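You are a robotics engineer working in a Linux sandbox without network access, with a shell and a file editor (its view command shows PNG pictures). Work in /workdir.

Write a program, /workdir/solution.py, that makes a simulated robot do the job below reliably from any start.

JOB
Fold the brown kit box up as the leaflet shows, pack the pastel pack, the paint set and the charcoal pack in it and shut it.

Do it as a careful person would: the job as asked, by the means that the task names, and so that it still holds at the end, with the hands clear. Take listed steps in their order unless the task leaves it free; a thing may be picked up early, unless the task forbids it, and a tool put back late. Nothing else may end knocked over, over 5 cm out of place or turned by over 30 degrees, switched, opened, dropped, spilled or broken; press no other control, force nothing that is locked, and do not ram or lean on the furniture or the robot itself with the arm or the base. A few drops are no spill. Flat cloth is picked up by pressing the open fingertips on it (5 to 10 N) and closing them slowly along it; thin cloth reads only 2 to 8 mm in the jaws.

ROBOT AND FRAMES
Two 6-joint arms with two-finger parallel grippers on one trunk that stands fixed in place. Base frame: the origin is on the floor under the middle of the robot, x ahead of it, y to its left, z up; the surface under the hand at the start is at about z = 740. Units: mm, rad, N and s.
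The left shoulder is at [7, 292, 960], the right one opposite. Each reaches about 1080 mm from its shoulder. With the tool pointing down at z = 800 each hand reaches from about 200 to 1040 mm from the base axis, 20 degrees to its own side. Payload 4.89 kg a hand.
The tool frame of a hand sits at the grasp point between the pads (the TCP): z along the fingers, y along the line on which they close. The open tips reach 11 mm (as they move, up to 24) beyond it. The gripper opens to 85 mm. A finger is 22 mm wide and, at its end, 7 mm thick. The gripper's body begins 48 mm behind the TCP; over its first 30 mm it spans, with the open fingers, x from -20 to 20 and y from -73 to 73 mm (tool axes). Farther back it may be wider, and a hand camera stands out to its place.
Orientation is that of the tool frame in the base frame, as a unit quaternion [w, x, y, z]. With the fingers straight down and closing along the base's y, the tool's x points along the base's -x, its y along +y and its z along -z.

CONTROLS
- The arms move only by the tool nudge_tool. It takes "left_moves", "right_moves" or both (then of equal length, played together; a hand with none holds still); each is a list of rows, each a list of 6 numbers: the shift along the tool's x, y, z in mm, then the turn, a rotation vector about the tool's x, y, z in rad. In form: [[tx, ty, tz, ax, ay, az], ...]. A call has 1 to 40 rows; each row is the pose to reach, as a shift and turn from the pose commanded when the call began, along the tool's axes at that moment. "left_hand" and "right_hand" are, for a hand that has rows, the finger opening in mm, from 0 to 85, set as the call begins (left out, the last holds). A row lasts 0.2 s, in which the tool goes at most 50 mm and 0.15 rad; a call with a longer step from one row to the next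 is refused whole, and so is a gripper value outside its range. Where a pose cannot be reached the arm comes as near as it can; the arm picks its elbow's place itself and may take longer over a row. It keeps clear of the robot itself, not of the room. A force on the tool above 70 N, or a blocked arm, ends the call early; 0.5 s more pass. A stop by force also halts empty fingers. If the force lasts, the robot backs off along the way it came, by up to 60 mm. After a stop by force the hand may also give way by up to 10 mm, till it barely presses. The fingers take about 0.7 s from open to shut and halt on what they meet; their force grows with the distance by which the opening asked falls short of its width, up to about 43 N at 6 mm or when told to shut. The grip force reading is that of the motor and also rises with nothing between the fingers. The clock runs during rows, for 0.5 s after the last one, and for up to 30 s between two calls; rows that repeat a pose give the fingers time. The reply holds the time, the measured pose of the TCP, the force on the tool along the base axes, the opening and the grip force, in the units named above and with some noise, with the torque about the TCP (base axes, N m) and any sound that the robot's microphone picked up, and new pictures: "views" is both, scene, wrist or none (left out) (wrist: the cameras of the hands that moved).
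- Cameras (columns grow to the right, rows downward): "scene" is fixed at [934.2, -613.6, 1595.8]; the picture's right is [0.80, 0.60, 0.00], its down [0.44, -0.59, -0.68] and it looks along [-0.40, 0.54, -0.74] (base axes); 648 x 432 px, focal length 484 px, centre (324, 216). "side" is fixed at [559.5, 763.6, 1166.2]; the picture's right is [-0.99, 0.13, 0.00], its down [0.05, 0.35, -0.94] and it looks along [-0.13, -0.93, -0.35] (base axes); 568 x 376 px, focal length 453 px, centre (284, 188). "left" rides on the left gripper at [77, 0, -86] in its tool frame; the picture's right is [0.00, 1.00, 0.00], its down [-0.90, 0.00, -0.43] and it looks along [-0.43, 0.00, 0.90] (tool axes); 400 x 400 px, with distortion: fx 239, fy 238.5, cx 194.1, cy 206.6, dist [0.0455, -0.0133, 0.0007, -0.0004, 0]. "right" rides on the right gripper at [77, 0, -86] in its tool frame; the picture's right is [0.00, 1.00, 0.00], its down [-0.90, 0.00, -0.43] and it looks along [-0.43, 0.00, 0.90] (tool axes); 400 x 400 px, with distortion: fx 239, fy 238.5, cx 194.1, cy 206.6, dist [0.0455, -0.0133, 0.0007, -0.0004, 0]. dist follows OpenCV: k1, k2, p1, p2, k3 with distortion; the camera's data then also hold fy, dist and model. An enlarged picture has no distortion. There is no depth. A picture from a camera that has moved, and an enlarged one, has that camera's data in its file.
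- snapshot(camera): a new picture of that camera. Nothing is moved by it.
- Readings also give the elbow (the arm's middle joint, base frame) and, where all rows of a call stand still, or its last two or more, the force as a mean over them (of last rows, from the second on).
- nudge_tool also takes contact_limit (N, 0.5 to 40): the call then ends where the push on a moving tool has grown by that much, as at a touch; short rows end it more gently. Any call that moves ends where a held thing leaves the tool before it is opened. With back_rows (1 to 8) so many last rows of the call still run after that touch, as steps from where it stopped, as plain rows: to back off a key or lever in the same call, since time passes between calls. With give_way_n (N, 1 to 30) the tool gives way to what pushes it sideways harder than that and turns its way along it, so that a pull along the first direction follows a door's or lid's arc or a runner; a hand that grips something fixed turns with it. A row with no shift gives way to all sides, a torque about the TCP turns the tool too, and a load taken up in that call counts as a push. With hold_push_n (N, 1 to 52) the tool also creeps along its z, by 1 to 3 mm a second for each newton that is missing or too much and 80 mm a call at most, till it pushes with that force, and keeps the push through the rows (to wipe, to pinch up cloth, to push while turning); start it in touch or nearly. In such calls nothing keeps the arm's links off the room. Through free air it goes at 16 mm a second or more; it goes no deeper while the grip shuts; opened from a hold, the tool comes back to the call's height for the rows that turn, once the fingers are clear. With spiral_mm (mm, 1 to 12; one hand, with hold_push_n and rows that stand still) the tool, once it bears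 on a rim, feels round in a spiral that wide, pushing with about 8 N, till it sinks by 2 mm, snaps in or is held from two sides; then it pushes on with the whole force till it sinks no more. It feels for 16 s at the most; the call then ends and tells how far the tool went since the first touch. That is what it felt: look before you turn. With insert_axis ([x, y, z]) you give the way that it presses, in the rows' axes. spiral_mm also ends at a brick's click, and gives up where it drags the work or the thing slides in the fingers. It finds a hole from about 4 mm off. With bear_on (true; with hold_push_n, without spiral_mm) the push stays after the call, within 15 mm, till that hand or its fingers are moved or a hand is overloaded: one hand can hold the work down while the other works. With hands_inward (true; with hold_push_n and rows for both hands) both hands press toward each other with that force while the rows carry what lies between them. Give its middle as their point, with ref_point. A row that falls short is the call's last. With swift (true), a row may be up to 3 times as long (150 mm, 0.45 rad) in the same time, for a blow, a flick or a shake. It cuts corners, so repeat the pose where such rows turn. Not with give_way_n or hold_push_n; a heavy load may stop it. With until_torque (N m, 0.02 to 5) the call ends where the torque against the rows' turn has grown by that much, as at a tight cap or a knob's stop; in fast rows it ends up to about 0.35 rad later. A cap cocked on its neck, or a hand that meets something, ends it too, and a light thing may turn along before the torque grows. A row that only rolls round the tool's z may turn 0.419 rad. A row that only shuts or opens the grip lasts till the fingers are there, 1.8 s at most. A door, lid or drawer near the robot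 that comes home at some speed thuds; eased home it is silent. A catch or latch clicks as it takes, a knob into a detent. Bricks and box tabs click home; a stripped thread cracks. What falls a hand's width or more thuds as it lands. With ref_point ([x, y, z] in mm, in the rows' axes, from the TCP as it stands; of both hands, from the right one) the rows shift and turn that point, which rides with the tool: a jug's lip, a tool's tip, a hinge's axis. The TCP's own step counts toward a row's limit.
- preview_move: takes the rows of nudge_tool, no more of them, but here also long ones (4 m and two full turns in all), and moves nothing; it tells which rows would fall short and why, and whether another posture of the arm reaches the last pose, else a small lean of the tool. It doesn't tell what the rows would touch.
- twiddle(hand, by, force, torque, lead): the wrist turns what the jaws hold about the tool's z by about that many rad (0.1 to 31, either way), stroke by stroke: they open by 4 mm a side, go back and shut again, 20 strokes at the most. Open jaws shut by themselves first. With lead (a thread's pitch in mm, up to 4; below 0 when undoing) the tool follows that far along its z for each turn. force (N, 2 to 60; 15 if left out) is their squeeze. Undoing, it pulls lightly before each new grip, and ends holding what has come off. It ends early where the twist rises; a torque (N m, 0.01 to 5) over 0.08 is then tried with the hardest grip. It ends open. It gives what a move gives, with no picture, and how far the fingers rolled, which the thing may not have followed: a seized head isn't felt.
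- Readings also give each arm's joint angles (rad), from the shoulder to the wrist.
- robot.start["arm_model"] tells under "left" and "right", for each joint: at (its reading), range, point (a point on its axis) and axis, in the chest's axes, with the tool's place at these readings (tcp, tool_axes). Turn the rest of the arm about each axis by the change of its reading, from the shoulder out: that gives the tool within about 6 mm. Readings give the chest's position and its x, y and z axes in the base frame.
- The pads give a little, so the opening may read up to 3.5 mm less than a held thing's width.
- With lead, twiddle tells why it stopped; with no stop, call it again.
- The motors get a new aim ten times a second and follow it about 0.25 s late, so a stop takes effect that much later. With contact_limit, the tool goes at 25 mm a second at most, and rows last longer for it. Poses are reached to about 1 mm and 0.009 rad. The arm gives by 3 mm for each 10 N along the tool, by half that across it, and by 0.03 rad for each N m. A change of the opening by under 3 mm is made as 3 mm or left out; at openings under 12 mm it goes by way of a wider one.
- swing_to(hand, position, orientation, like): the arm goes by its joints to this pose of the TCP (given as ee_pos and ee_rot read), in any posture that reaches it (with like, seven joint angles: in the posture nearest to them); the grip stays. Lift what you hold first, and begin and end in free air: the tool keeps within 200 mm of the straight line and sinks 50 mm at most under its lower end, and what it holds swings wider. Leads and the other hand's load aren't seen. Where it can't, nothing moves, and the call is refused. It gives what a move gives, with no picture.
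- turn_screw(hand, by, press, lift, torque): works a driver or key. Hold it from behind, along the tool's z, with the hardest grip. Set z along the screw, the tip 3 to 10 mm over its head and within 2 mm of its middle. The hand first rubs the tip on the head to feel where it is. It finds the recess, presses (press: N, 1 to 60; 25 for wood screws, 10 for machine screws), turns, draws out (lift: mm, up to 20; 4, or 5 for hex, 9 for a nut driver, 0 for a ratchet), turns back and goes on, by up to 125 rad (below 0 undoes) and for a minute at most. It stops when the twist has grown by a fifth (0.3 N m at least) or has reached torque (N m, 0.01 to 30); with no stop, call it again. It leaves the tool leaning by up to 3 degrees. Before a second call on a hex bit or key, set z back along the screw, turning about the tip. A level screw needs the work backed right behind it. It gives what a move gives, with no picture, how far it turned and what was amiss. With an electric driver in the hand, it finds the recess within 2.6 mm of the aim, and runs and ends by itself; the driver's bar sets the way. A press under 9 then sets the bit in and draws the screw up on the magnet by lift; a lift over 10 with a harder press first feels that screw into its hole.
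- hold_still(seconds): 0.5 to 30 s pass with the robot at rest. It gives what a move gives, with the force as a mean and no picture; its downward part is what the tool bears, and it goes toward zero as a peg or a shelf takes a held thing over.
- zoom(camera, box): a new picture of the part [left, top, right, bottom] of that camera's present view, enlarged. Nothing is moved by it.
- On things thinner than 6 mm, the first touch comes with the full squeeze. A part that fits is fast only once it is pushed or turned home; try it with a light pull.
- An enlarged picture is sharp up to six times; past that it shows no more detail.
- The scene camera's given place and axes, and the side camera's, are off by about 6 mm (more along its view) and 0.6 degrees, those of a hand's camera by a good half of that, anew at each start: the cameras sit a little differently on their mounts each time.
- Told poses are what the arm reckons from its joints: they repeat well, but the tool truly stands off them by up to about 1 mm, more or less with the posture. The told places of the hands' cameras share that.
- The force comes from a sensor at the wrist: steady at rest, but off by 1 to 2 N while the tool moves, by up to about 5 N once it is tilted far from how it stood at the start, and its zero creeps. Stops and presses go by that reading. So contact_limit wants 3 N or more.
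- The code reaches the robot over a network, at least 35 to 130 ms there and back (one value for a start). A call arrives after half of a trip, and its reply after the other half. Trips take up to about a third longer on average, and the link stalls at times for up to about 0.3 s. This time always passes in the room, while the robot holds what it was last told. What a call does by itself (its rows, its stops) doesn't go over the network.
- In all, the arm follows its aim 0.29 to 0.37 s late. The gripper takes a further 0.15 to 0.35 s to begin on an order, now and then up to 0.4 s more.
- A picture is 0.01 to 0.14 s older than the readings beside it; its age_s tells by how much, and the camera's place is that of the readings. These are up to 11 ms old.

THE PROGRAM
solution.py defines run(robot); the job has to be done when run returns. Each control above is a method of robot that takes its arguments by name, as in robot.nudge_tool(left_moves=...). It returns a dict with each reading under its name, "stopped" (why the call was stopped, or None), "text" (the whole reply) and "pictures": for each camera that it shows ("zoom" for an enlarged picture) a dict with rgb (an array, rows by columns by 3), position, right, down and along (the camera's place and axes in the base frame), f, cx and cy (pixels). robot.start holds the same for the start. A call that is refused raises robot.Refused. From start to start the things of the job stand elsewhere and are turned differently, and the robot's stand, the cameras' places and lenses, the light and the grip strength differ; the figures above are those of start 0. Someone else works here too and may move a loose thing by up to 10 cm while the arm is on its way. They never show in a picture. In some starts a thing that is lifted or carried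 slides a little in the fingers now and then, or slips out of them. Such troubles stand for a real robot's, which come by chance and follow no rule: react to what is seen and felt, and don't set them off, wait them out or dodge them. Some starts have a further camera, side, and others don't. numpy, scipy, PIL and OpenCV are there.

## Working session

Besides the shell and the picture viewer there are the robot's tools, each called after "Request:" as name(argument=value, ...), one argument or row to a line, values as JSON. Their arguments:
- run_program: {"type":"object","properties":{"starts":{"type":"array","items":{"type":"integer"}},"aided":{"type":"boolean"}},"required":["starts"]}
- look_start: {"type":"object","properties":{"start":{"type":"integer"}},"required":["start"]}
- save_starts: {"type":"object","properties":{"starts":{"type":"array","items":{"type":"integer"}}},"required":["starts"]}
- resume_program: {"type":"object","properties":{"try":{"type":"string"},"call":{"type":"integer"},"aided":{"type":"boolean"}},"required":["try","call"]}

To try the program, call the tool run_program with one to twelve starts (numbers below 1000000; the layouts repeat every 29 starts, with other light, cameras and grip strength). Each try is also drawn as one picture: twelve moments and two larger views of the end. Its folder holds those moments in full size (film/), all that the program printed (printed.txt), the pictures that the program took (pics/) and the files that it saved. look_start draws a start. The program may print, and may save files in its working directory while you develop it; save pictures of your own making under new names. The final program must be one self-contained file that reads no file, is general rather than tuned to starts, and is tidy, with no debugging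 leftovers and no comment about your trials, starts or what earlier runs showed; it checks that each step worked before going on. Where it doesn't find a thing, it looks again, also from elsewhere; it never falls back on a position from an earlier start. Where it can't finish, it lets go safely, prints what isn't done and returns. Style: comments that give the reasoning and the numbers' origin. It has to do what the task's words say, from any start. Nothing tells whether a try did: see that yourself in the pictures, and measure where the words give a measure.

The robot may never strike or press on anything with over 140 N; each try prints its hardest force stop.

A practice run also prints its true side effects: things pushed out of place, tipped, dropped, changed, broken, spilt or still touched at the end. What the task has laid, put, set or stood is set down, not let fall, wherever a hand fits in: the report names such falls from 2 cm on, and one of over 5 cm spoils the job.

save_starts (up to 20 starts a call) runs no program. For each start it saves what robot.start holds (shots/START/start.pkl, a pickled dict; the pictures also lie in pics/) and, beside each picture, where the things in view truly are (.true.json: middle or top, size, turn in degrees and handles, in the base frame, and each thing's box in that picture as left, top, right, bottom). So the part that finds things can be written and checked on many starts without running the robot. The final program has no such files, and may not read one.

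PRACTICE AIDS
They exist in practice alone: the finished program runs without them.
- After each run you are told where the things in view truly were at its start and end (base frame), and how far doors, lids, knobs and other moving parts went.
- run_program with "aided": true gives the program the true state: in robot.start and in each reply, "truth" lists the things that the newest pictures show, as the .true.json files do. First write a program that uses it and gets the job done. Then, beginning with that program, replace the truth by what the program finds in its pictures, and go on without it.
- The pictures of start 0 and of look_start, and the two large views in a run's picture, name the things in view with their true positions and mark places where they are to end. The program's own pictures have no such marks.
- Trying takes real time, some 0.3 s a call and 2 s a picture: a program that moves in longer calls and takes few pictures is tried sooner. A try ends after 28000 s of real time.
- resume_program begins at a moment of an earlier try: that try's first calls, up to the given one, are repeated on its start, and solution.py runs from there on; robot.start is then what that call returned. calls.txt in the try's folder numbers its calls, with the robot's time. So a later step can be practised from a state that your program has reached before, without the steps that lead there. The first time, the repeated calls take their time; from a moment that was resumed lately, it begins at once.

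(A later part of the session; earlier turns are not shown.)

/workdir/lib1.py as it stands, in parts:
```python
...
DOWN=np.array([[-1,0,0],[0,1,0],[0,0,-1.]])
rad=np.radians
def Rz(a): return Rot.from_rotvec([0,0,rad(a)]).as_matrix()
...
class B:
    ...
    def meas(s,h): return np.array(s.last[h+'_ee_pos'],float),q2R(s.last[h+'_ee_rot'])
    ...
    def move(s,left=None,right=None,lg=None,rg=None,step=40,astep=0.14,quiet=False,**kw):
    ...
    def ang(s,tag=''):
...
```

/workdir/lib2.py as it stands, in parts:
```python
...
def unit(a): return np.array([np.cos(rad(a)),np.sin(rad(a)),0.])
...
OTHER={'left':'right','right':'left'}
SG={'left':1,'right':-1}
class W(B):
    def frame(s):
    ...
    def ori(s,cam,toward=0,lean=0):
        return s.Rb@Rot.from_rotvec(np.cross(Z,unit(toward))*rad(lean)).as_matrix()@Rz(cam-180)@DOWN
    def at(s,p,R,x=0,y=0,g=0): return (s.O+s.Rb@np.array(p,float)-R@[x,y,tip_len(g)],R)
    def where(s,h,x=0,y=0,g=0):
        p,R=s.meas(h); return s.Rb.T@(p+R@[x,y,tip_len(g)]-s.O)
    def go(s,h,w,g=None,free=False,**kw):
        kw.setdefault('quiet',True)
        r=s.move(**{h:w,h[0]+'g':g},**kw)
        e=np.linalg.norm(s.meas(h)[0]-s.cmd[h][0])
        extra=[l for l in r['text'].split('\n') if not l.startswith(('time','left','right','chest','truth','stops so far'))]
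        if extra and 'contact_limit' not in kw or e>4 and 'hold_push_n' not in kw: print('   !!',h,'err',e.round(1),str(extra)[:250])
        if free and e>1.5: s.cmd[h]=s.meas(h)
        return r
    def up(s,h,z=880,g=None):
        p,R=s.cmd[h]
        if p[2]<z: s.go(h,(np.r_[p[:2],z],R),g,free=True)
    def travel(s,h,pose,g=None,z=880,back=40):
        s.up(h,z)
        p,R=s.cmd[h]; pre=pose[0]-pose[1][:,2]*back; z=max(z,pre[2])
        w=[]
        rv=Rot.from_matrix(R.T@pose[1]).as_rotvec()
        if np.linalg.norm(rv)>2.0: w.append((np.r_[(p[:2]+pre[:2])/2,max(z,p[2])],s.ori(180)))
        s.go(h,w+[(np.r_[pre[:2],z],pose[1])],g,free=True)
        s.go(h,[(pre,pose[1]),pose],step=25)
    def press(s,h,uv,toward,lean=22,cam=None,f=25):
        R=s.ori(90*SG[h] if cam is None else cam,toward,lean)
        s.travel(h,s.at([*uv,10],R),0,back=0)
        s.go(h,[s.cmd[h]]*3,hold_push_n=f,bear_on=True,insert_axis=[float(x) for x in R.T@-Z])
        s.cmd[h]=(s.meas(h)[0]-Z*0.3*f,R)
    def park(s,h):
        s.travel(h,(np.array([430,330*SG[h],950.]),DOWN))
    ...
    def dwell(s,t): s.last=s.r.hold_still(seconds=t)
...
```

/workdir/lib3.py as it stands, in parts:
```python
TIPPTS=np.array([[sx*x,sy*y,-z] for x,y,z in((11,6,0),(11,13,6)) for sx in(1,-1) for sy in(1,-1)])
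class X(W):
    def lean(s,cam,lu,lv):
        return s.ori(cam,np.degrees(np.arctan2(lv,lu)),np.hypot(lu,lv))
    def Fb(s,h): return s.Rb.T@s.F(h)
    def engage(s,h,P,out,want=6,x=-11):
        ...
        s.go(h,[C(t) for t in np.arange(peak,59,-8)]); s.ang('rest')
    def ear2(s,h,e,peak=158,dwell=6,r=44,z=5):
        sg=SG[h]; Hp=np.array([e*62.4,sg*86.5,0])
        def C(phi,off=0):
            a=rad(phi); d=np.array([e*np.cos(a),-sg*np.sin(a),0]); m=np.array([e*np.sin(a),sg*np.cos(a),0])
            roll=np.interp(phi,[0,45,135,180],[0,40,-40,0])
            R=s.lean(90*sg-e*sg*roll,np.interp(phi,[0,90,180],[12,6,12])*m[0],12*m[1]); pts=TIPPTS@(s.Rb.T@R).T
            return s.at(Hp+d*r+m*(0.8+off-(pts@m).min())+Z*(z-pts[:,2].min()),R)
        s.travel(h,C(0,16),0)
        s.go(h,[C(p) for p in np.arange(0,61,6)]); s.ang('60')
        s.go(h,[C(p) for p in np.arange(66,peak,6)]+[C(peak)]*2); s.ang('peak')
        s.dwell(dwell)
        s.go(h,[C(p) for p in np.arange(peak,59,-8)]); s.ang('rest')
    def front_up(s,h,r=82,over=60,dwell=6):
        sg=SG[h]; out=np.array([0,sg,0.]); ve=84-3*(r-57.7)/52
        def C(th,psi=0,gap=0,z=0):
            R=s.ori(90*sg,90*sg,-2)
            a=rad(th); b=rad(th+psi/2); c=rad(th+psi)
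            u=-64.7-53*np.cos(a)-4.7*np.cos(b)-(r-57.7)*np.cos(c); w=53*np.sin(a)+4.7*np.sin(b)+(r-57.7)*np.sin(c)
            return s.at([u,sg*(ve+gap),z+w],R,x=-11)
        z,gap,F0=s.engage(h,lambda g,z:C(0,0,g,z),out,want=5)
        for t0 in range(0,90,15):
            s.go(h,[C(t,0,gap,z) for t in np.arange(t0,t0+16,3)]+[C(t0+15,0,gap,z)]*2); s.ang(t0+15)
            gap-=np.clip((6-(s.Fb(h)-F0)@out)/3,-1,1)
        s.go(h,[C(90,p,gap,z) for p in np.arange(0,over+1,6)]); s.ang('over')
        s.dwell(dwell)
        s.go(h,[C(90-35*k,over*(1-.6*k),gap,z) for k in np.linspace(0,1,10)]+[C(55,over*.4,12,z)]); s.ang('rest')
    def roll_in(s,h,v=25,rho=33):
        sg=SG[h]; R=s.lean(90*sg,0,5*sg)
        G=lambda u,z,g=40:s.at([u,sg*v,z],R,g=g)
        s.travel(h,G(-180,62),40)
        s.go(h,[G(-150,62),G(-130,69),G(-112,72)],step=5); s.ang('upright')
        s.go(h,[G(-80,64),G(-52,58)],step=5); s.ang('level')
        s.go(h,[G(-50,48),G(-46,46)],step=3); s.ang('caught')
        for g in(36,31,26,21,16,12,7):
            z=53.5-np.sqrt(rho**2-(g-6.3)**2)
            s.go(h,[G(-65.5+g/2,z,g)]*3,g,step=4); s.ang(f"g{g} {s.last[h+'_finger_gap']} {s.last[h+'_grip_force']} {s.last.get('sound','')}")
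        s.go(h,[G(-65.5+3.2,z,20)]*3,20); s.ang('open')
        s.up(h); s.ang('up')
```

Request:
resume_program(
  try="017_start2",
  call=43,
  aided=true,
)

```text
start 2: the program ran to its end; ended at 301 s after 79 calls; force stops 2, the hardest at 82 N; side effects: none; picture: runs/019_start2/film.png
truly, at the start (base frame, mm): brown kit box middle [425.0, -108.0, 741.0], turned -73.0 degrees; pastel pack middle [359.0, 138.0, 749.0], turned -92.0 degrees; brown kit box inside top [426.0, -108.0, 742.0], turned -73.0 degrees; paint set middle [342.0, -332.0, 748.0], turned 124.0 degrees; charcoal pack middle [499.0, -355.0, 748.0], turned -172.0 degrees; brown kit box left lid wing middle [568.0, 44.0, 741.0], turned to 0.0 degrees (shut 90.0, open 0.0); brown kit box lid middle [595.0, -55.0, 741.0], turned to -0.0 degrees (shut 90.0, open 0.0); brown kit box left back ear middle [478.0, 26.0, 741.0], turned to 0.0 degrees (shut 90.0, open 0.0); brown kit box back wall middle [512.0, -81.0, 741.0], turned to -0.0 degrees (shut 90.0, open 0.0); brown kit box lid flap middle [675.0, -30.0, 741.0], turned to -0.0 degrees (shut 90.0, open 0.0); brown kit box left side middle [391.0, 0.0, 741.0], turned to -0.0 degrees (shut 90.0, open 0.0); brown kit box right lid wing middle [629.0, -152.0, 741.0], turned to 0.0 degrees (shut 90.0, open 0.0); brown kit box right back ear middle [545.0, -188.0, 741.0], turned to 0.0 degrees (shut 90.0, open 0.0); brown kit box right side middle [458.0, -216.0, 741.0], turned to -0.0 degrees (shut 90.0, open 0.0); leaflet middle [860.0, -158.0, 873.0], turned -108.0 degrees; brown kit box left front ear middle [304.0, -28.0, 741.0], turned to -0.0 degrees (shut 90.0, open 0.0)
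truly, at the end (base frame, mm): brown kit box middle [462.0, -3.0, 741.0], turned -89.0 degrees; pastel pack middle [359.0, 138.0, 749.0], turned -92.0 degrees; brown kit box inside top [463.0, -3.0, 742.0], turned -89.0 degrees; paint set middle [342.0, -332.0, 748.0], turned 124.0 degrees; charcoal pack middle [499.0, -355.0, 748.0], turned -172.0 degrees; brown kit box right side middle [464.0, -91.0, 768.0], turned to 85.2 degrees (shut 90.0, open 0.0); brown kit box left side middle [460.0, 86.0, 767.0], turned to 84.6 degrees (shut 90.0, open 0.0); brown kit box right front ear middle [382.0, -71.0, 769.0], turned to 48.0 degrees (shut 90.0, open 0.0); brown kit box right back ear middle [555.0, -91.0, 767.0], turned to -5.4 degrees (shut 90.0, open 0.0); brown kit box left front ear middle [394.0, 56.0, 770.0], turned to 80.3 degrees (shut 90.0, open 0.0); brown kit box left back ear middle [521.0, 59.0, 770.0], turned to 94.9 degrees (shut 90.0, open 0.0); brown kit box left lid wing middle [642.0, 104.0, 741.0], turned to 0.0 degrees (shut 90.0, open 0.0); brown kit box right lid wing middle [647.0, -101.0, 741.0], turned to 0.0 degrees (shut 90.0, open 0.0); brown kit box front wall middle [371.0, -5.0, 741.0], turned to -0.0 degrees (shut 90.0, open 0.0); brown kit box wall top middle [342.0, -5.0, 741.0], turned to 0.6 degrees (shut 90.0, open 0.0); brown kit box inner wall middle [314.0, -6.0, 741.0], turned to 0.0 degrees (shut 90.0, open 0.0)
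truly, parts that move: brown kit box left lid wing turns from 90 (shut) to 0 (open) degrees: 0 at the start, 0 to 0 on the way, 0 at the end; brown kit box lid turns from 90 (shut) to 0 (open) degrees: -0 at the start, -0.2 to -0 on the way, -0.1 at the end; brown kit box left back ear turns from 90 (shut) to 0 (open) degrees: 0 at the start, 0 to 96.8 on the way, 94.9 at the end; brown kit box back wall turns from 90 (shut) to 0 (open) degrees: -0 at the start, -0 to 2 on the way, 0.1 at the end; brown kit box lid flap turns from 90 (shut) to 0 (open) degrees: -0 at the start, -0 to -0 on the way, -0 at the end; brown kit box left side turns from 90 (shut) to 0 (open) degrees: -0 at the start, -0 to 91.6 on the way, 84.6 at the end; brown kit box right lid wing turns from 90 (shut) to 0 (open) degrees: 0 at the start, 0 to 0 on the way, 0 at the end; brown kit box right back ear turns from 90 (shut) to 0 (open) degrees: 0 at the start, -10 to 0 on the way, -5.4 at the end
  engage right z 0.3 gap -3.1 [(4.2, 2.4), (6.6, 2.9), (10.4, 2.5)]
  36 t130 L [-1.  4. 26.] R [ 2. -9.  3.] lbear=95 lfear=94 lside=78 rside=38
  peak t136 L [-1.  4. 26.] R [ 1. -4.  3.] rbear=-8 rfear=-8 rside=142
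  rest t165 L [-1.  3. 26.] R [-0. -1.  0.] rbear=-1 rfear=-1 rside=85
  60 t172 L [-1.  3. 25.] R [-0. -1.  1.] rfear=56 rside=88
   !! right err 0.0 ['stopped in row 6 (right hand): the force on the tool passed its limit at 82 N (the readings are from after the stop); the commanded pose is now the measured one']
  peak t173 L [0. 0. 3.] R [-0. -1.  1.] rfear=80 rside=92
   !! right err 0.0 ['stopped in row 6 (right hand): the force on the tool passed its limit at 70 N (the readings are from after the stop); the commanded pose is now the measured one']
  rest t182 L [1. 0. 1.] R [-1. -2.  2.] brown kit box@[455. -94. 741. -63.   0.] lfear=93 rfear=90
  60 t189 L [0. 1. 1.] R [-0. -2.  7.] brown kit box@[450. -69. 741. -63.   0.] lfear=82 rbear=-7 rfear=48 rside=88
  peak t194 L [0. 1. 0.] R [ 1. -0.  0.] brown kit box@[456. -20. 741. -91.   0.] rside=85
  rest t203 L [0. 1. 0.] R [-0.  0.  0.] brown kit box@[461. -12. 741. -89.   0.] rbear=-5
   !! left err 7.8 []
   !! left err 7.0 []
calls 31
  engage right z 0.2 gap -7.1 [(1.5, 2.6), (2.0, 2.8), (2.1, 3.5), (1.9, 2.6), (1.9, 2.7), (2.4, 2.5), (1.6, 2.2)]
  15 t241 L [-4.  0. 40.] R [-0. -0. -0.] brown kit box@[463.  -3. 741. -89.   0.] bwall=2 lbear=97 lside=92
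  30 t243 L [-4.  0. 40.] R [ 0. -1.  0.]
  45 t246 L [-4.  0. 39.] R [-0. -1. -0.]
  60 t248 L [-3.  0. 40.] R [-0. -1.  0.]
  75 t250 L [-4. -0. 40.] R [-0. -1. -0.]
  90 t252 L [-3.  0. 40.] R [-0. -1.  1.]
  over t255 L [-4.  0. 40.] R [ 0. -0.  0.]
  rest t265 L [-3.  0. 40.] R [ 0. -0. -0.]
calls 52
  upright t272 L [-3.  0. 39.] R [-0. -0.  0.]
  level t276 L [-3.  0. 39.] R [-0. -0.  0.]
  caught t278 L [-2. -0. 39.] R [-1. -0.  1.]
  g36 36.0 0.1  t279 L [-3. -0. 39.] R [ 0. -1.  0.]
  g31 30.8 0.1  t281 L [-2.  0. 39.] R [ 0. -1.  0.]
  g26 26.0 0.0  t282 L [-2.  0. 39.] R [-0. -0.  0.]
  g21 20.8 0.1  t284 L [-2.  0. 39.] R [-0. -1.  0.]
  g16 16.0 0.2  t285 L [-2. -0. 39.] R [-0. -1.  1.]
  g12 12.0 0.0  t286 L [-2.  0. 39.] R [ 0. -1.  1.]
  g7 8.0 0.0  t288 L [-2.  0. 39.] R [-0. -1.  0.]
  open t289 L [-2.  0. 39.] R [-0. -0.  1.]
  up t291 L [-2.  1. 39.] R [-0. -0. -0.]
   !! left err 5.1 []
```

```bash
cd /workdir; cat runs/019_start2/calls.txt | awk '{printf "%s:%s:%s ",$1,$2,substr($4,1,1)}' | cut -c1-900; python3 - <<'E'
s=open('lib3.py').read()
old=s[s.index("    def ear2"):s.index("    def front_up")]
new='''    def ear2(s,h,e,peak=158,dwell=6,r=44,z=5):
        sg=SG[h]; Hp=np.array([e*62.4,sg*87,0])
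        def C(phi,off=0):
            a=rad(phi); d=np.array([e*np.cos(a),-sg*np.sin(a),0]); m=np.array([e*np.sin(a),sg*np.cos(a),0])
            roll=np.interp(phi,[0,45,135,180],[0,40,-40,0])
            R=s.lean(90*sg-e*sg*roll,np.interp(phi,[0,90,180],[14,10,14])*m[0],13*m[1]); pts=TIPPTS@(s.Rb.T@R).T
            rise=np.interp(phi,[0,60,100,135,160],[0,7,8,2,0])
            return s.at(Hp+d*r+m*(0.8+off-(pts@m).min())+Z*(z+rise-pts[:,2].min()),R)
        s.travel(h,C(0,16),0)
        for a,b in((0,30),(30,60),(60,90),(90,120),(120,peak)):
            s.go(h,[C(p) for p in np.linspace(a,b,6)],contact_limit=10); s.ang(b)
            if s.last['stopped']: raise Exception('jam')
        s.dwell(dwell)
        s.go(h,[C(p) for p in np.arange(peak,59,-8)]); s.ang('rest')
'''
open('lib3.py','w').write(s.replace(old,new))
s=open('lib2.py').read()
s=s.replace("        if free and e>1.5","        if 'passed its limit' in (r['stopped'] or ''): raise Exception(r['stopped'])\n        if free and e>1.5")
open('lib2.py','w').write(s)
E
cat > pre.py <<'E'
def resumed(robot,holder=None,f=25):
    b=X(robot); b.last=robot.snapshot(camera='side'); b.last=robot.hold_still(seconds=0.5); b.frame(); b.ang('resumed')
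    if holder: b.cmd[holder]=(b.meas(holder)[0]-Z*0.3*f,b.meas(holder)[1])
    return b
E
cat lib1.py lib2.py lib3.py pre.py > solution.py; cat >> solution.py <<'E'
def run(robot):
    b=resumed(robot,'left'); h='right'
    for e in (-1,1): b.ear2(h,e)
    b.park('right'); b.up('left'); b.frame()
    b.press('left',(30,35),70,f=40)
    print('t',b.last['time'])
    b.front_up('right')
    b.frame(); print('t',b.last['time'])
    b.roll_in('right')
    b.park('right');b.park('left')
    b.last=robot.snapshot(camera='side')
E
```

```text
1:2.5:n 2:5.6:n 3:7.5:n 4:8.9:n 5:12.0:n 6:13.7:n 7:15.1:n 8:16.6:n 9:18.0:n 10:20.1:n 11:21.4:n 12:22.8:n 13:24.1:n 14:25.5:n 15:28.8:n 16:37.1:n 17:49.7:h 18:52.6:n 19:53.8:n 20:56.0:n 21:57.7:n 22:60.8:n 23:65.3:n 24:67.9:h 25:70.6:n 26:72.0:n 27:73.9:n 28:75.6:n 29:78.7:n 30:83.2:n 31:85.8:h 32:88.5:n 33:89.9:n 34:92.7:n 35:94.0:n 36:95.5:n 37:99.1:n 38:100.4:n 39:103.3:n 40:105.2:n 41:106.6:n 42:110.1:n 43:111.8:n 44:111.9:s 45:113.0:h 46:114.3:n 47:115.2:n 48:117.0:n 49:118.3:n 50:119.9:n 51:122.0:n 52:123.3:n 53:124.7:n 54:126.4:n 55:130.1:n 56:136.1:n 57:161.6:h 58:164.6:n 59:165.7:n 60:167.0:n 61:168.8:n 62:171.7:n 63:173.4:n 64:180.0:h 65:181.6:n 66:183.0:n 67:184.5:n 68:186.2:n 69:189.1:n 70:193.5:n 71:200.0:h 72:203.4:n 73:204.7:n 74:209.0:n 75:210.3:n 76:211.8:n 77:213.4:n 78:215.4:n 79:216.7:n 80:220.7:n 81:222.4:n 82:223.8:n 83:225.4:n 84:227.5:n 85:228.8:n 86:230.2:n 87:2
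```

Request:
resume_program(
  try="019_start2",
  call=58,
  aided=true,
)

```text
start 2: the program ran to its end; ended at 315 s after 73 calls; force stops 0; side effects: none; picture: runs/020_start2/film.png
truly, at the start (base frame, mm): brown kit box middle [425.0, -108.0, 741.0], turned -73.0 degrees; pastel pack middle [359.0, 138.0, 749.0], turned -92.0 degrees; brown kit box inside top [426.0, -108.0, 742.0], turned -73.0 degrees; paint set middle [342.0, -332.0, 748.0], turned 124.0 degrees; charcoal pack middle [499.0, -355.0, 748.0], turned -172.0 degrees; brown kit box left lid wing middle [568.0, 44.0, 741.0], turned to 0.0 degrees (shut 90.0, open 0.0); brown kit box lid middle [595.0, -55.0, 741.0], turned to -0.0 degrees (shut 90.0, open 0.0); brown kit box left back ear middle [478.0, 26.0, 741.0], turned to 0.0 degrees (shut 90.0, open 0.0); brown kit box back wall middle [512.0, -81.0, 741.0], turned to -0.0 degrees (shut 90.0, open 0.0); brown kit box lid flap middle [675.0, -30.0, 741.0], turned to -0.0 degrees (shut 90.0, open 0.0); brown kit box left side middle [391.0, 0.0, 741.0], turned to -0.0 degrees (shut 90.0, open 0.0); brown kit box right lid wing middle [629.0, -152.0, 741.0], turned to 0.0 degrees (shut 90.0, open 0.0); brown kit box right back ear middle [545.0, -188.0, 741.0], turned to 0.0 degrees (shut 90.0, open 0.0); brown kit box right side middle [458.0, -216.0, 741.0], turned to -0.0 degrees (shut 90.0, open 0.0); leaflet middle [860.0, -158.0, 873.0], turned -108.0 degrees; brown kit box left front ear middle [304.0, -28.0, 741.0], turned to -0.0 degrees (shut 90.0, open 0.0)
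truly, at the end (base frame, mm): brown kit box middle [423.0, -99.0, 741.0], turned -73.0 degrees; pastel pack middle [359.0, 138.0, 749.0], turned -92.0 degrees; brown kit box inside top [424.0, -98.0, 742.0], turned -73.0 degrees; paint set middle [342.0, -332.0, 748.0], turned 124.0 degrees; charcoal pack middle [499.0, -355.0, 748.0], turned -172.0 degrees; brown kit box right side middle [448.0, -185.0, 767.0], turned to 81.1 degrees (shut 90.0, open 0.0); brown kit box right front ear middle [382.0, -175.0, 771.0], turned to 93.2 degrees (shut 90.0, open 0.0); brown kit box right back ear middle [499.0, -141.0, 771.0], turned to 92.8 degrees (shut 90.0, open 0.0); brown kit box front wall middle [335.0, -125.0, 741.0], turned to 0.0 degrees (shut 90.0, open 0.0); brown kit box wall top middle [308.0, -133.0, 741.0], turned to -0.0 degrees (shut 90.0, open 0.0); brown kit box inner wall middle [280.0, -141.0, 741.0], turned to -0.0 degrees (shut 90.0, open 0.0); brown kit box left front ear middle [348.0, -59.0, 770.0], turned to 94.4 degrees (shut 90.0, open 0.0); brown kit box right lid wing middle [626.0, -145.0, 741.0], turned to 0.0 degrees (shut 90.0, open 0.0); brown kit box back wall middle [510.0, -73.0, 741.0], turned to 0.1 degrees (shut 90.0, open 0.0); brown kit box left back ear middle [463.0, -24.0, 770.0], turned to 94.9 degrees (shut 90.0, open 0.0); brown kit box left side middle [397.0, -14.0, 767.0], turned to 84.6 degrees (shut 90.0, open 0.0)
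truly, parts that move: brown kit box left lid wing turns from 90 (shut) to 0 (open) degrees: 0 at the start, 0 to 0 on the way, 0 at the end; brown kit box lid turns from 90 (shut) to 0 (open) degrees: -0 at the start, -0.2 to -0 on the way, -0.2 at the end; brown kit box left back ear turns from 90 (shut) to 0 (open) degrees: 0 at the start, 0 to 97.3 on the way, 94.9 at the end; brown kit box back wall turns from 90 (shut) to 0 (open) degrees: -0 at the start, -0 to 0.2 on the way, 0.1 at the end; brown kit box lid flap turns from 90 (shut) to 0 (open) degrees: -0 at the start, -0 to -0 on the way, -0 at the end; brown kit box left side turns from 90 (shut) to 0 (open) degrees: -0 at the start, -0 to 91.6 on the way, 84.6 at the end; brown kit box right lid wing turns from 90 (shut) to 0 (open) degrees: 0 at the start, 0 to 0 on the way, 0 at the end; brown kit box right back ear turns from 90 (shut) to 0 (open) degrees: 0 at the start, -10 to 157.8 on the way, 92.8 at the end
  resumed t166 L [-1.  4. 26.] R [-0. -0.  0.] lbear=95 lfear=94 lside=78 rside=85
  30 t172 L [-1.  3. 26.] R [ 0. -1.  0.] rfear=30
  60 t174 L [-1.  3. 26.] R [ 0. -1.  0.] rfear=58
  90 t176 L [-1.  3. 26.] R [-0. -1.  1.] rfear=89 rside=87
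  120 t178 L [-1.  3. 26.] R [-0. -1.  0.] rfear=116
  158 t181 L [-1.  3. 26.] R [-0. -1.  0.] rfear=158 rside=83
  rest t191 L [-1.  2. 26.] R [ 0. -1.  0.] rfear=93
  30 t198 L [-1.  2. 26.] R [ 0. -1.  0.] rbear=30
  60 t200 L [-1.  2. 26.] R [ 1. -0.  0.] rbear=57
  90 t202 L [-1.  2. 26.] R [0. 0. 0.] rbear=88 rside=86
  120 t204 L [-1.  2. 26.] R [ 1. -0. -0.] rbear=115
  158 t206 L [-1.  2. 26.] R [1. 0. 0.] rbear=158 rside=81
  rest t216 L [-1.  2. 25.] R [-0. -0. -0.] rbear=93
   !! left err 6.7 []
t 229.8
  engage right z 0.3 gap -7.1 [(1.6, 2.1), (0.9, 2.6), (1.1, 2.6), (1.5, 2.5), (0.3, 1.9), (0.6, 1.9), (0.1, 1.9)]
  15 t254 L [-0.  2. 38.] R [-0. -1.  0.] brown kit box@[424. -99. 741. -74.   0.] lside=92
  30 t256 L [-0.  2. 38.] R [ 0. -1.  0.]
  45 t258 L [ 0.  2. 38.] R [-0. -1.  0.]
  60 t261 L [ 0.  2. 40.] R [ 0. -0.  0.]
  75 t263 L [ 0.  1. 40.] R [-0. -0.  0.]
  90 t265 L [ 0.  1. 40.] R [-0. -0. -0.]
  over t268 L [ 1.  2. 40.] R [ 0. -1.  0.]
  rest t278 L [ 1.  2. 40.] R [ 0. -0.  1.]
t 277.8
  upright t286 L [ 0.  1. 40.] R [-0. -0.  0.]
  level t290 L [ 1.  1. 40.] R [ 0. -0.  0.]
  caught t291 L [ 0.  1. 40.] R [-1. -0.  1.]
  g36 36.0 0.0  t293 L [ 1.  1. 40.] R [ 0. -1.  1.]
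  g31 30.8 0.1  t294 L [ 1.  1. 40.] R [ 0. -0.  1.]
  g26 26.0 0.1  t296 L [ 1.  1. 40.] R [-0. -1.  0.]
  g21 20.8 0.0  t297 L [ 1.  1. 40.] R [ 0. -1.  0.]
  g16 16.0 0.0  t299 L [ 1.  1. 40.] R [ 0. -1.  0.]
  g12 12.0 0.0  t300 L [ 1.  1. 40.] R [ 0. -0.  0.]
  g7 8.0 0.2  t301 L [ 1.  1. 40.] R [-0. -1.  0.]
  open t303 L [ 1.  1. 40.] R [ 0. -0.  0.]
  up t304 L [ 1.  2. 40.] R [ 0. -0.  0.]
   !! left err 5.4 []
```

```bash
cd /workdir; cat lib1.py lib2.py lib3.py pre.py > solution.py; cat >> solution.py <<'E'
def run(robot):
    b=X(robot); b.frame(); c=robot.start['pictures']['side']
    pos,al,dn,rt=[np.array(c[k]) for k in('position','along','down','right')]
    print(pos,al)
    h='left' if pos[1]>0 else 'right'
    b.park(OTHER[h])
    P=pos+al*600-dn*40; ims=[]
    for x in (al,-rt if (-rt)[0]<0 else rt):
        R=np.c_[x,np.cross(dn,x),dn]
        if x is al: R=np.c_[-x,np.cross(dn,-x),dn]
        b.go(h,(P,R),free=True)
        for g in ((0,40,85) if x is al else (0,)):
            b.go(h,[b.cmd[h]]*5,g)
            p,Q=b.meas(h); d=p-pos; u=c['cx']+c['f']*(d@rt)/(d@al); v=c['cy']+c['f']*(d@dn)/(d@al)
            z=robot.zoom(camera='side',box=[int(u-120),max(int(v-130),0),int(u+120),int(v+30)])['pictures']['zoom']
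            k=3; s=np.arange(-130*k,130*k)/k; t=np.arange(-170*k,35*k)/k
            G=p+s[None,:,None]*rt+t[:,None,None]*dn-np.array(z['position'])
            w=G@np.array(z['along']); mx=z['cx']+z['f']*(G@np.array(z['right']))/w; my=z['cy']+z['f']*(G@np.array(z['down']))/w
            im=cv2.remap(z['rgb'][:,:,::-1].copy(),mx.astype('f'),my.astype('f'),cv2.INTER_CUBIC)
            im=(255*(im/255.)**0.5).astype('u1')
            for a in range(-120,121,20): im[::4,(a+130)*k]=(0,0,255) if a else (0,255,0)
            for a in range(-160,21,20): im[(a+170)*k,::4]=(0,0,255) if a else (0,255,0)
            ims.append(im)
    cv2.imwrite('grip.png',np.vstack([np.hstack(ims[:2]),np.hstack(ims[2:])]))
E
```

```text
(no output)
```

Request:
run_program(
  starts=[0],
  aided=true,
)

```text
start 0: the program ran to its end; ended at 22 s after 12 calls; force stops 0; side effects: none; picture: runs/021_start0/film.png
truly, at the start (base frame, mm): brown kit box middle [464.0, -84.0, 741.0], turned -125.0 degrees; pastel pack middle [421.0, 171.0, 749.0], turned 122.0 degrees; brown kit box inside top [465.0, -85.0, 742.0], turned -125.0 degrees; paint set middle [419.0, -313.0, 748.0], turned -111.0 degrees; charcoal pack middle [553.0, -327.0, 749.0], turned 66.0 degrees; brown kit box left side middle [528.0, 8.0, 741.0], turned to 0.0 degrees (shut 90.0, open 0.0); brown kit box left front ear middle [452.0, 60.0, 741.0], turned to -0.0 degrees (shut 90.0, open 0.0); brown kit box left back ear middle [602.0, -44.0, 741.0], turned to 0.0 degrees (shut 90.0, open 0.0); brown kit box front wall middle [389.0, -32.0, 741.0], turned to -0.0 degrees (shut 90.0, open 0.0); brown kit box back wall middle [539.0, -136.0, 741.0], turned to -0.0 degrees (shut 90.0,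 open 0.0); brown kit box left lid wing middle [672.0, -104.0, 741.0], turned to 0.0 degrees (shut 90.0, open 0.0); brown kit box wall top middle [365.0, -16.0, 741.0], turned to 0.0 degrees (shut 90.0, open 0.0); brown kit box inner wall middle [341.0, 0.0, 741.0], turned to 0.0 degrees (shut 90.0, open 0.0); brown kit box right lid wing middle [555.0, -272.0, 741.0], turned to -0.1 degrees (shut 90.0, open 0.0); brown kit box lid middle [610.0, -186.0, 741.0], turned to 0.0 degrees (shut 90.0, open 0.0); brown kit box lid flap middle [679.0, -234.0, 741.0], turned to 0.0 degrees (shut 90.0, open 0.0)
truly, at the end (base frame, mm): brown kit box middle [464.0, -84.0, 741.0], turned -125.0 degrees; pastel pack middle [421.0, 171.0, 749.0], turned 122.0 degrees; brown kit box inside top [465.0, -85.0, 742.0], turned -125.0 degrees; paint set middle [419.0, -313.0, 748.0], turned -111.0 degrees; charcoal pack middle [553.0, -327.0, 749.0], turned 66.0 degrees; brown kit box right back ear middle [474.0, -228.0, 741.0], turned to 0.0 degrees (shut 90.0, open 0.0); brown kit box right lid wing middle [555.0, -272.0, 741.0], turned to -0.1 degrees (shut 90.0, open 0.0); brown kit box right side middle [399.0, -177.0, 741.0], turned to -0.0 degrees (shut 90.0, open 0.0); brown kit box left front ear middle [452.0, 60.0, 741.0], turned to -0.0 degrees (shut 90.0, open 0.0); brown kit box back wall middle [539.0, -136.0, 741.0], turned to -0.0 degrees (shut 90.0, open 0.0); brown kit box lid middle [610.0, -186.0, 741.0], turned to 0.0 degrees (shut 90.0, open 0.0); brown kit box right front ear middle [324.0, -124.0, 741.0], turned to -0.0 degrees (shut 90.0, open 0.0); brown kit box left side middle [528.0, 8.0, 741.0], turned to 0.0 degrees (shut 90.0, open 0.0); brown kit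 box lid flap middle [679.0, -234.0, 741.0], turned to 0.0 degrees (shut 90.0, open 0.0); brown kit box inner wall middle [341.0, 0.0, 741.0], turned to 0.0 degrees (shut 90.0, open 0.0); brown kit box wall top middle [365.0, -16.0, 741.0], turned to 0.0 degrees (shut 90.0, open 0.0)
truly, parts that move: brown kit box left side turns from 90 (shut) to 0 (open) degrees: 0 at the start, 0 to 0 on the way, 0 at the end; brown kit box left front ear turns from 90 (shut) to 0 (open) degrees: -0 at the start, -0 to -0 on the way, -0 at the end; brown kit box left back ear turns from 90 (shut) to 0 (open) degrees: 0 at the start, 0 to 0 on the way, 0 at the end; brown kit box front wall turns from 90 (shut) to 0 (open) degrees: -0 at the start, -0 to -0 on the way, -0 at the end; brown kit box back wall turns from 90 (shut) to 0 (open) degrees: -0 at the start, -0 to -0 on the way, -0 at the end; brown kit box left lid wing turns from 90 (shut) to 0 (open) degrees: 0 at the start, 0 to 0 on the way, 0 at the end; brown kit box wall top turns from 90 (shut) to 0 (open) degrees: 0 at the start, 0 to 0 on the way, 0 at the end; brown kit box inner wall turns from 90 (shut) to 0 (open) degrees: 0 at the start, 0 to 0 on the way, 0 at the end
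[ 559.5  763.6 1166.2] [-0.1 -0.9 -0.4]
```

View /workdir/runs/021_start0/grip.png

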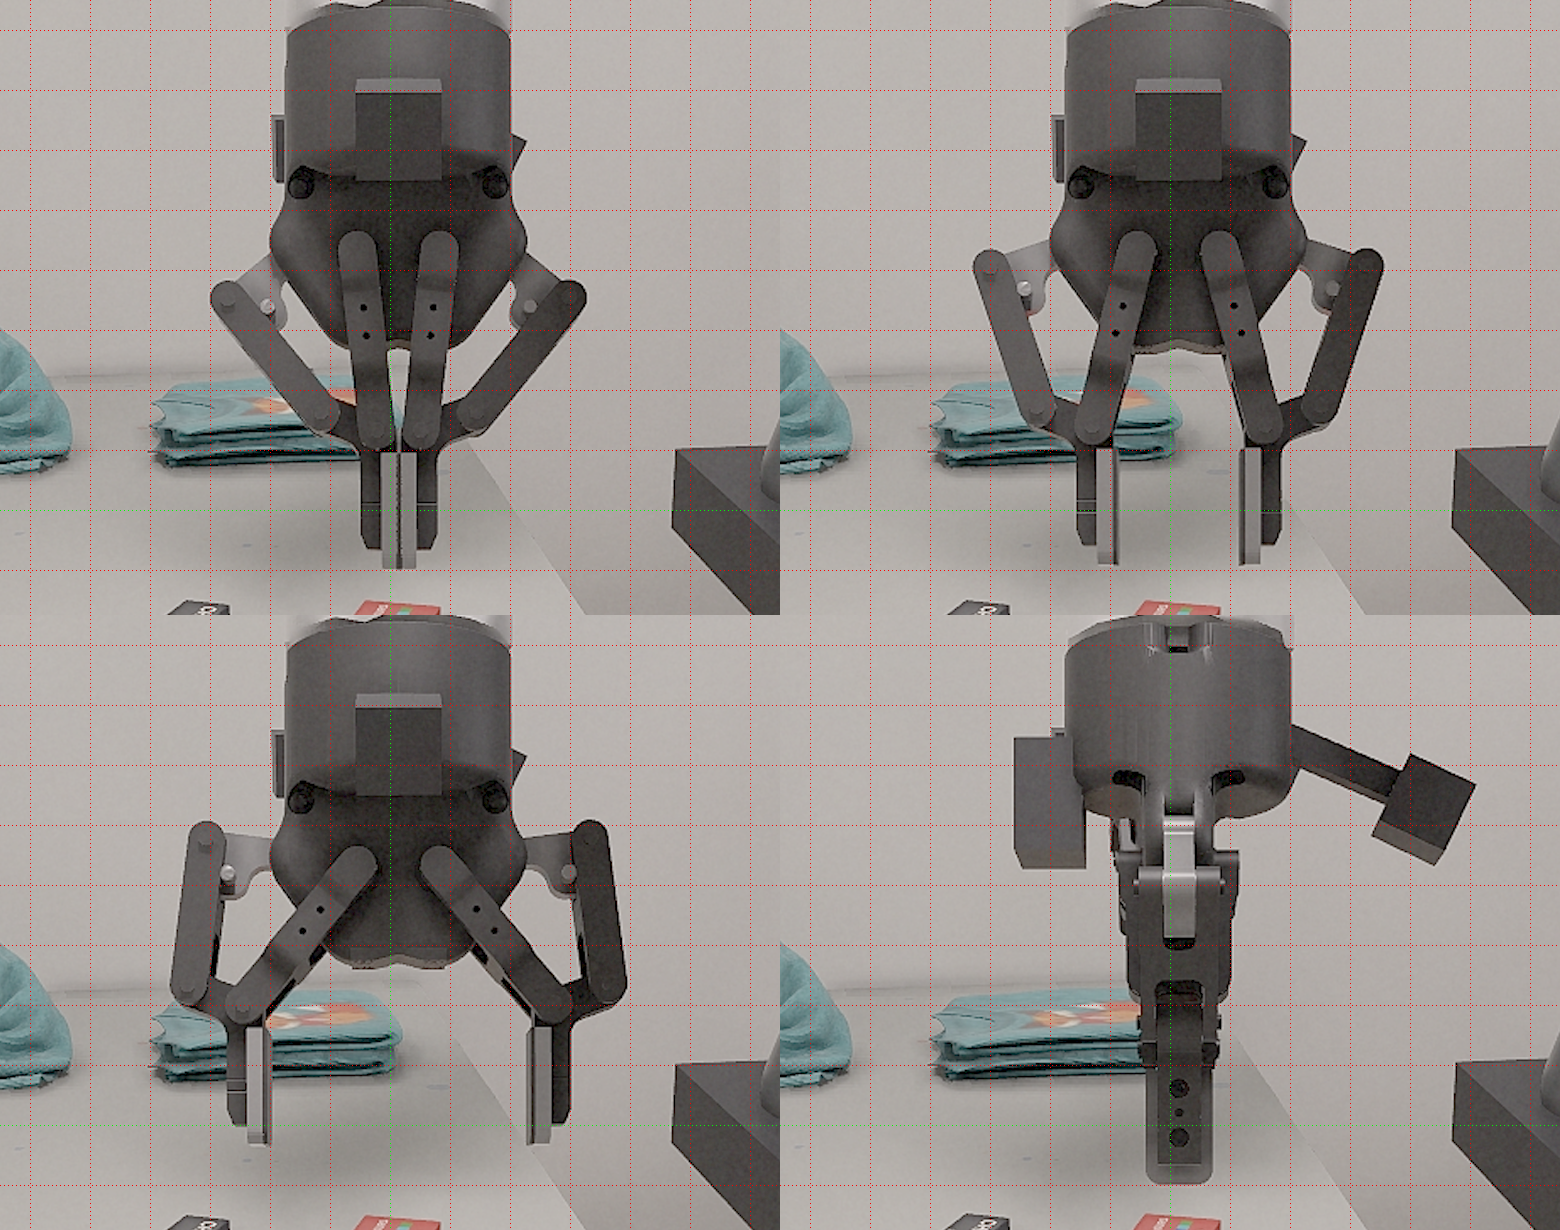

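```bash
cd /workdir; awk '$2>214 && $2<222' runs/020_start2/calls.txt; sed -i 's/def roll_in(s,h,v=25/def roll_in(s,h,v=45/' lib3.py; python3 - <<'E'
s=open('/workdir/lib2.py').read()
s=s.replace("""        p,R=s.cmd[h]
        if p[2]<z: s.go(h,(np.r_[p[:2],z],R),g,free=True)""","""        p,R=s.cmd[h]
        if p[2]<z: s.move(**{h:(np.r_[p[:2],z],R),h[0]+'g':g},quiet=True); s.cmd[h]=s.meas(h)""")
open('/workdir/lib2.py','w').write(s)
E
cat lib1.py lib2.py lib3.py pre.py > solution.py; cat >> solution.py <<'E'
def run(robot):
    b=resumed(robot,'left'); h='right'
    b.park('right'); b.up('left'); b.frame()
    b.press('left',(25,0),0,lean=25,f=32)
    b.frame(); b.ang('held'); print(b.where('left'))
    b.front_up('right')
    b.frame(); print('t',b.last['time'])
    b.roll_in('right')
    b.park('right');b.park('left')
    b.last=robot.snapshot(camera='side')
E
```

```text
80 216.2 s nudge_tool
81 217.6 s nudge_tool
```

Request:
resume_program(
  try="020_start2",
  call=80,
  aided=true,
)

```text
start 2: the program ran to its end; ended at 318 s after 53 calls; force stops 0; side effects: none; picture: runs/022_start2/film.png
truly, at the start (base frame, mm): brown kit box middle [425.0, -108.0, 741.0], turned -73.0 degrees; pastel pack middle [359.0, 138.0, 749.0], turned -92.0 degrees; brown kit box inside top [426.0, -108.0, 742.0], turned -73.0 degrees; paint set middle [342.0, -332.0, 748.0], turned 124.0 degrees; charcoal pack middle [499.0, -355.0, 748.0], turned -172.0 degrees; brown kit box left lid wing middle [568.0, 44.0, 741.0], turned to 0.0 degrees (shut 90.0, open 0.0); brown kit box lid middle [595.0, -55.0, 741.0], turned to -0.0 degrees (shut 90.0, open 0.0); brown kit box left back ear middle [478.0, 26.0, 741.0], turned to 0.0 degrees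 (shut 90.0, open 0.0); brown kit box back wall middle [512.0, -81.0, 741.0], turned to -0.0 degrees (shut 90.0, open 0.0); brown kit box lid flap middle [675.0, -30.0, 741.0], turned to -0.0 degrees (shut 90.0, open 0.0); brown kit box left side middle [391.0, 0.0, 741.0], turned to -0.0 degrees (shut 90.0, open 0.0); brown kit box right lid wing middle [629.0, -152.0, 741.0], turned to 0.0 degrees (shut 90.0, open 0.0); brown kit box right back ear middle [545.0, -188.0, 741.0], turned to 0.0 degrees (shut 90.0, open 0.0); brown kit box right side middle [458.0, -216.0, 741.0], turned to -0.0 degrees (shut 90.0, open 0.0); leaflet middle [860.0, -158.0, 873.0], turned -108.0 degrees; brown kit box left front ear middle [304.0, -28.0, 741.0], turned to -0.0 degrees (shut 90.0, open 0.0)
truly, at the end (base frame, mm): brown kit box middle [427.0, -108.0, 741.0], turned -75.0 degrees; pastel pack middle [359.0, 138.0, 749.0], turned -92.0 degrees; brown kit box inside top [428.0, -108.0, 742.0], turned -75.0 degrees; paint set middle [342.0, -332.0, 748.0], turned 124.0 degrees; charcoal pack middle [499.0, -355.0, 748.0], turned -172.0 degrees; brown kit box right side middle [451.0, -195.0, 767.0], turned to 81.1 degrees (shut 90.0, open 0.0); brown kit box right front ear middle [385.0, -183.0, 771.0], turned to 93.2 degrees (shut 90.0, open 0.0); brown kit box right back ear middle [502.0, -152.0, 771.0], turned to 92.8 degrees (shut 90.0, open 0.0); brown kit box front wall middle [339.0, -132.0, 741.0], turned to 0.5 degrees (shut 90.0, open 0.0); brown kit box wall top middle [311.0, -139.0, 741.0], turned to 0.2 degrees (shut 90.0, open 0.0); brown kit box inner wall middle [284.0, -146.0, 742.0], turned to 0.1 degrees (shut 90.0, open 0.0); brown kit box left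 front ear middle [353.0, -63.0, 773.0], turned to 94.4 degrees (shut 90.0, open 0.0); brown kit box back wall middle [515.0, -84.0, 741.0], turned to -0.0 degrees (shut 90.0, open 0.0); brown kit box right lid wing middle [630.0, -160.0, 741.0], turned to 0.0 degrees (shut 90.0, open 0.0); brown kit box left back ear middle [469.0, -31.0, 772.0], turned to 94.7 degrees (shut 90.0, open 0.0); brown kit box left side middle [404.0, -20.0, 767.0], turned to 78.4 degrees (shut 90.0, open 0.0)
truly, parts that move: brown kit box left lid wing turns from 90 (shut) to 0 (open) degrees: 0 at the start, 0 to 0 on the way, 0 at the end; brown kit box lid turns from 90 (shut) to 0 (open) degrees: -0 at the start, -0 to -0 on the way, -0 at the end; brown kit box left back ear turns from 90 (shut) to 0 (open) degrees: 0 at the start, 0 to 94.8 on the way, 94.7 at the end; brown kit box back wall turns from 90 (shut) to 0 (open) degrees: -0 at the start, -0 to -0 on the way, -0 at the end; brown kit box lid flap turns from 90 (shut) to 0 (open) degrees: -0 at the start, -0 to -0 on the way, 0 at the end; brown kit box left side turns from 90 (shut) to 0 (open) degrees: -0 at the start, -0 to 78.4 on the way, 78.4 at the end; brown kit box right lid wing turns from 90 (shut) to 0 (open) degrees: 0 at the start, 0 to 0 on the way, 0 at the end; brown kit box right back ear turns from 90 (shut) to 0 (open) degrees: 0 at the start, -1 to 157.8 on the way, 92.8 at the end
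  resumed t217 L [-1.  2. 26.] R [-0.  0. -0.] lbear=95 lfear=94 lside=78 rbear=93 rfear=93 rside=81
  held t233 L [-5.  5. 24.] R [-0. -1.  0.]
[23.2  0.6  2.3]
  engage right z 0.2 gap -7.1 [(4.7, 3.0), (5.8, 2.9), (6.6, 2.5), (6.8, 2.5), (7.2, 3.1), (6.1, 2.9), (6.6, 3.1)]
  15 t256 L [-2.  5. 33.] R [ 0. -1.  0.] brown kit box@[ 428. -108.  741.  -75.    0.]
  30 t259 L [-2.  5. 32.] R [-0. -1.  0.]
  45 t261 L [-2.  5. 32.] R [ 0. -0.  0.]
  60 t263 L [-2.  4. 33.] R [-0. -1.  0.]
  75 t266 L [-2.  4. 33.] R [-0. -0.  0.]
  90 t268 L [-2.  4. 32.] R [-0. -1.  1.]
  over t271 L [-2.  4. 33.] R [-0. -1.  1.]
  rest t280 L [-1.  4. 32.] R [ 0. -0.  1.]
t 280.5
  upright t289 L [-1.  3. 32.] R [-0. -1. -0.]
  level t292 L [-1.  3. 32.] R [ 0. -1.  0.]
  caught t294 L [-1.  3. 32.] R [-0. -0.  0.]
  g36 36.0 0.0  t296 L [-1.  3. 32.] R [ 0. -1.  0.]
  g31 30.8 0.0  t297 L [-1.  3. 32.] R [-0. -0.  1.]
  g26 26.0 0.0  t299 L [-1.  3. 32.] R [-0. -0.  0.]
  g21 20.8 0.1  t300 L [-1.  3. 32.] R [-0. -0.  0.]
  g16 16.0 0.1  t302 L [-1.  3. 32.] R [0. 0. 0.]
  g12 12.0 0.1  t303 L [-1.  2. 32.] R [ 0. -0.  0.]
  g7 8.0 0.2  t304 L [-1.  3. 32.] R [ 0. -0.  1.]
  open t306 L [-1.  2. 32.] R [ 0. -0.  0.]
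  up t307 L [-0.  3. 32.] R [-0. -1.  0.]
```

```bash
cd /workdir; python3 - <<'E'
s=open('lib3.py').read()
old=s[s.index("    def front_up"):s.index("    def roll_in")]
new='''    def front_up(s,h,dwell=10):
        d=unit(180); R=s.ori(0,0,2); x=11
        TT=lambda a,z:s.at(d*a+Z*z,R,x=x)
        A,L=120,54.5
        for k in range(3):
            z,gap,F0=s.engage(h,lambda g,z:TT(A+L+g,z),d,x=x)
            def C(th):
                a=rad(th); pu=np.interp(th,[0,35,55],[-gap,-gap,-0.8])
                return TT(A+L*np.cos(a)-pu,z+L*np.sin(a)-np.interp(th,[0,45,75],[0,0,20]))
            s.go(h,[C(t) for t in np.arange(0,37,3)]+[C(36)]*2); s.ang('36')
            if (s.Fb(h)-F0)@d>2.5: break
        s.go(h,[C(t) for t in np.arange(39,76,3)]); s.ang('75')
        a=119
        s.go(h,[TT(128,z+15),TT(124,z+1.5),TT(a,z+1.5)]+[TT(a,z+1.5)]*2,step=4); s.ang('down')
        for k in range(7):
            F=s.Fb(h)-F0; print('   ',a,F,s.where(h,x=x))
            if F@d>7: break
            a-=1; s.go(h,[TT(a,z+1.5)]*3)
        L=53.5; pu=64.7+L-a
        def C(th):
            a=rad(th); p=np.interp(th,[0,40,60],[pu,pu,-0.8])
            return TT(64.7+L*np.cos(a)-p,z+1.5+L*np.sin(a)-np.interp(th,[0,45,90],[0,0,18]))
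        for a,b in((0,15),(15,30),(30,45),(45,60),(60,90)):
            s.go(h,[C(t) for t in np.arange(a,b+1,3)]); s.ang(b)
        s.dwell(dwell)
        s.go(h,[C(t) for t in np.arange(90,44,-5)]+[TT(125,22)]); s.ang('rest')
'''
s=s.replace(old,new).replace("s.travel(h,G(-180,62),40)","s.travel(h,G(-165,62),40)").replace("[G(-150,62),G(-130,69),G(-112,72)]","[G(-135,62),G(-118,67),G(-100,68)]").replace("[G(-80,64),G(-52,58)]","[G(-80,62),G(-52,58)]")
open('lib3.py','w').write(s)
s=open('lib2.py').read()
s=s.replace("s.go(h,[s.cmd[h]]*3,hold_push_n","s.go(h,[s.cmd[h]]*8,hold_push_n")
s=s.replace("        if np.linalg.norm(rv)>2.0: w.append((np.r_[(p[:2]+pre[:2])/2,max(z,p[2])],s.ori(180)))",
"""        def head(R):
            a=np.degrees(np.arctan2(R[1,0],R[0,0]))*SG[h]; return (a+40)%360-40
        a0,a1=head(R),head(pose[1])
        if abs(a1-a0)>120: w.append((np.r_[(p[:2]+pre[:2])/2,max(z,p[2])],Rz(SG[h]*(a0+a1)/2-180)@DOWN))""")
open('lib2.py','w').write(s)
E
cat lib1.py lib2.py lib3.py pre.py > solution.py; cat >> solution.py <<'E'
def run(robot):
    b=resumed(robot,'left')
    b.park('right'); b.park('left'); b.frame()
    b.press('right',(25,0),0,lean=25,f=28)
    b.frame(); b.ang('held'); print(b.where('right'))
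    b.front_up('left')
    b.frame(); print('t',b.last['time'])
    b.roll_in('left')
    b.park('left');b.park('right')
    b.last=robot.snapshot(camera='side')
E
```

```text
(no output)
```

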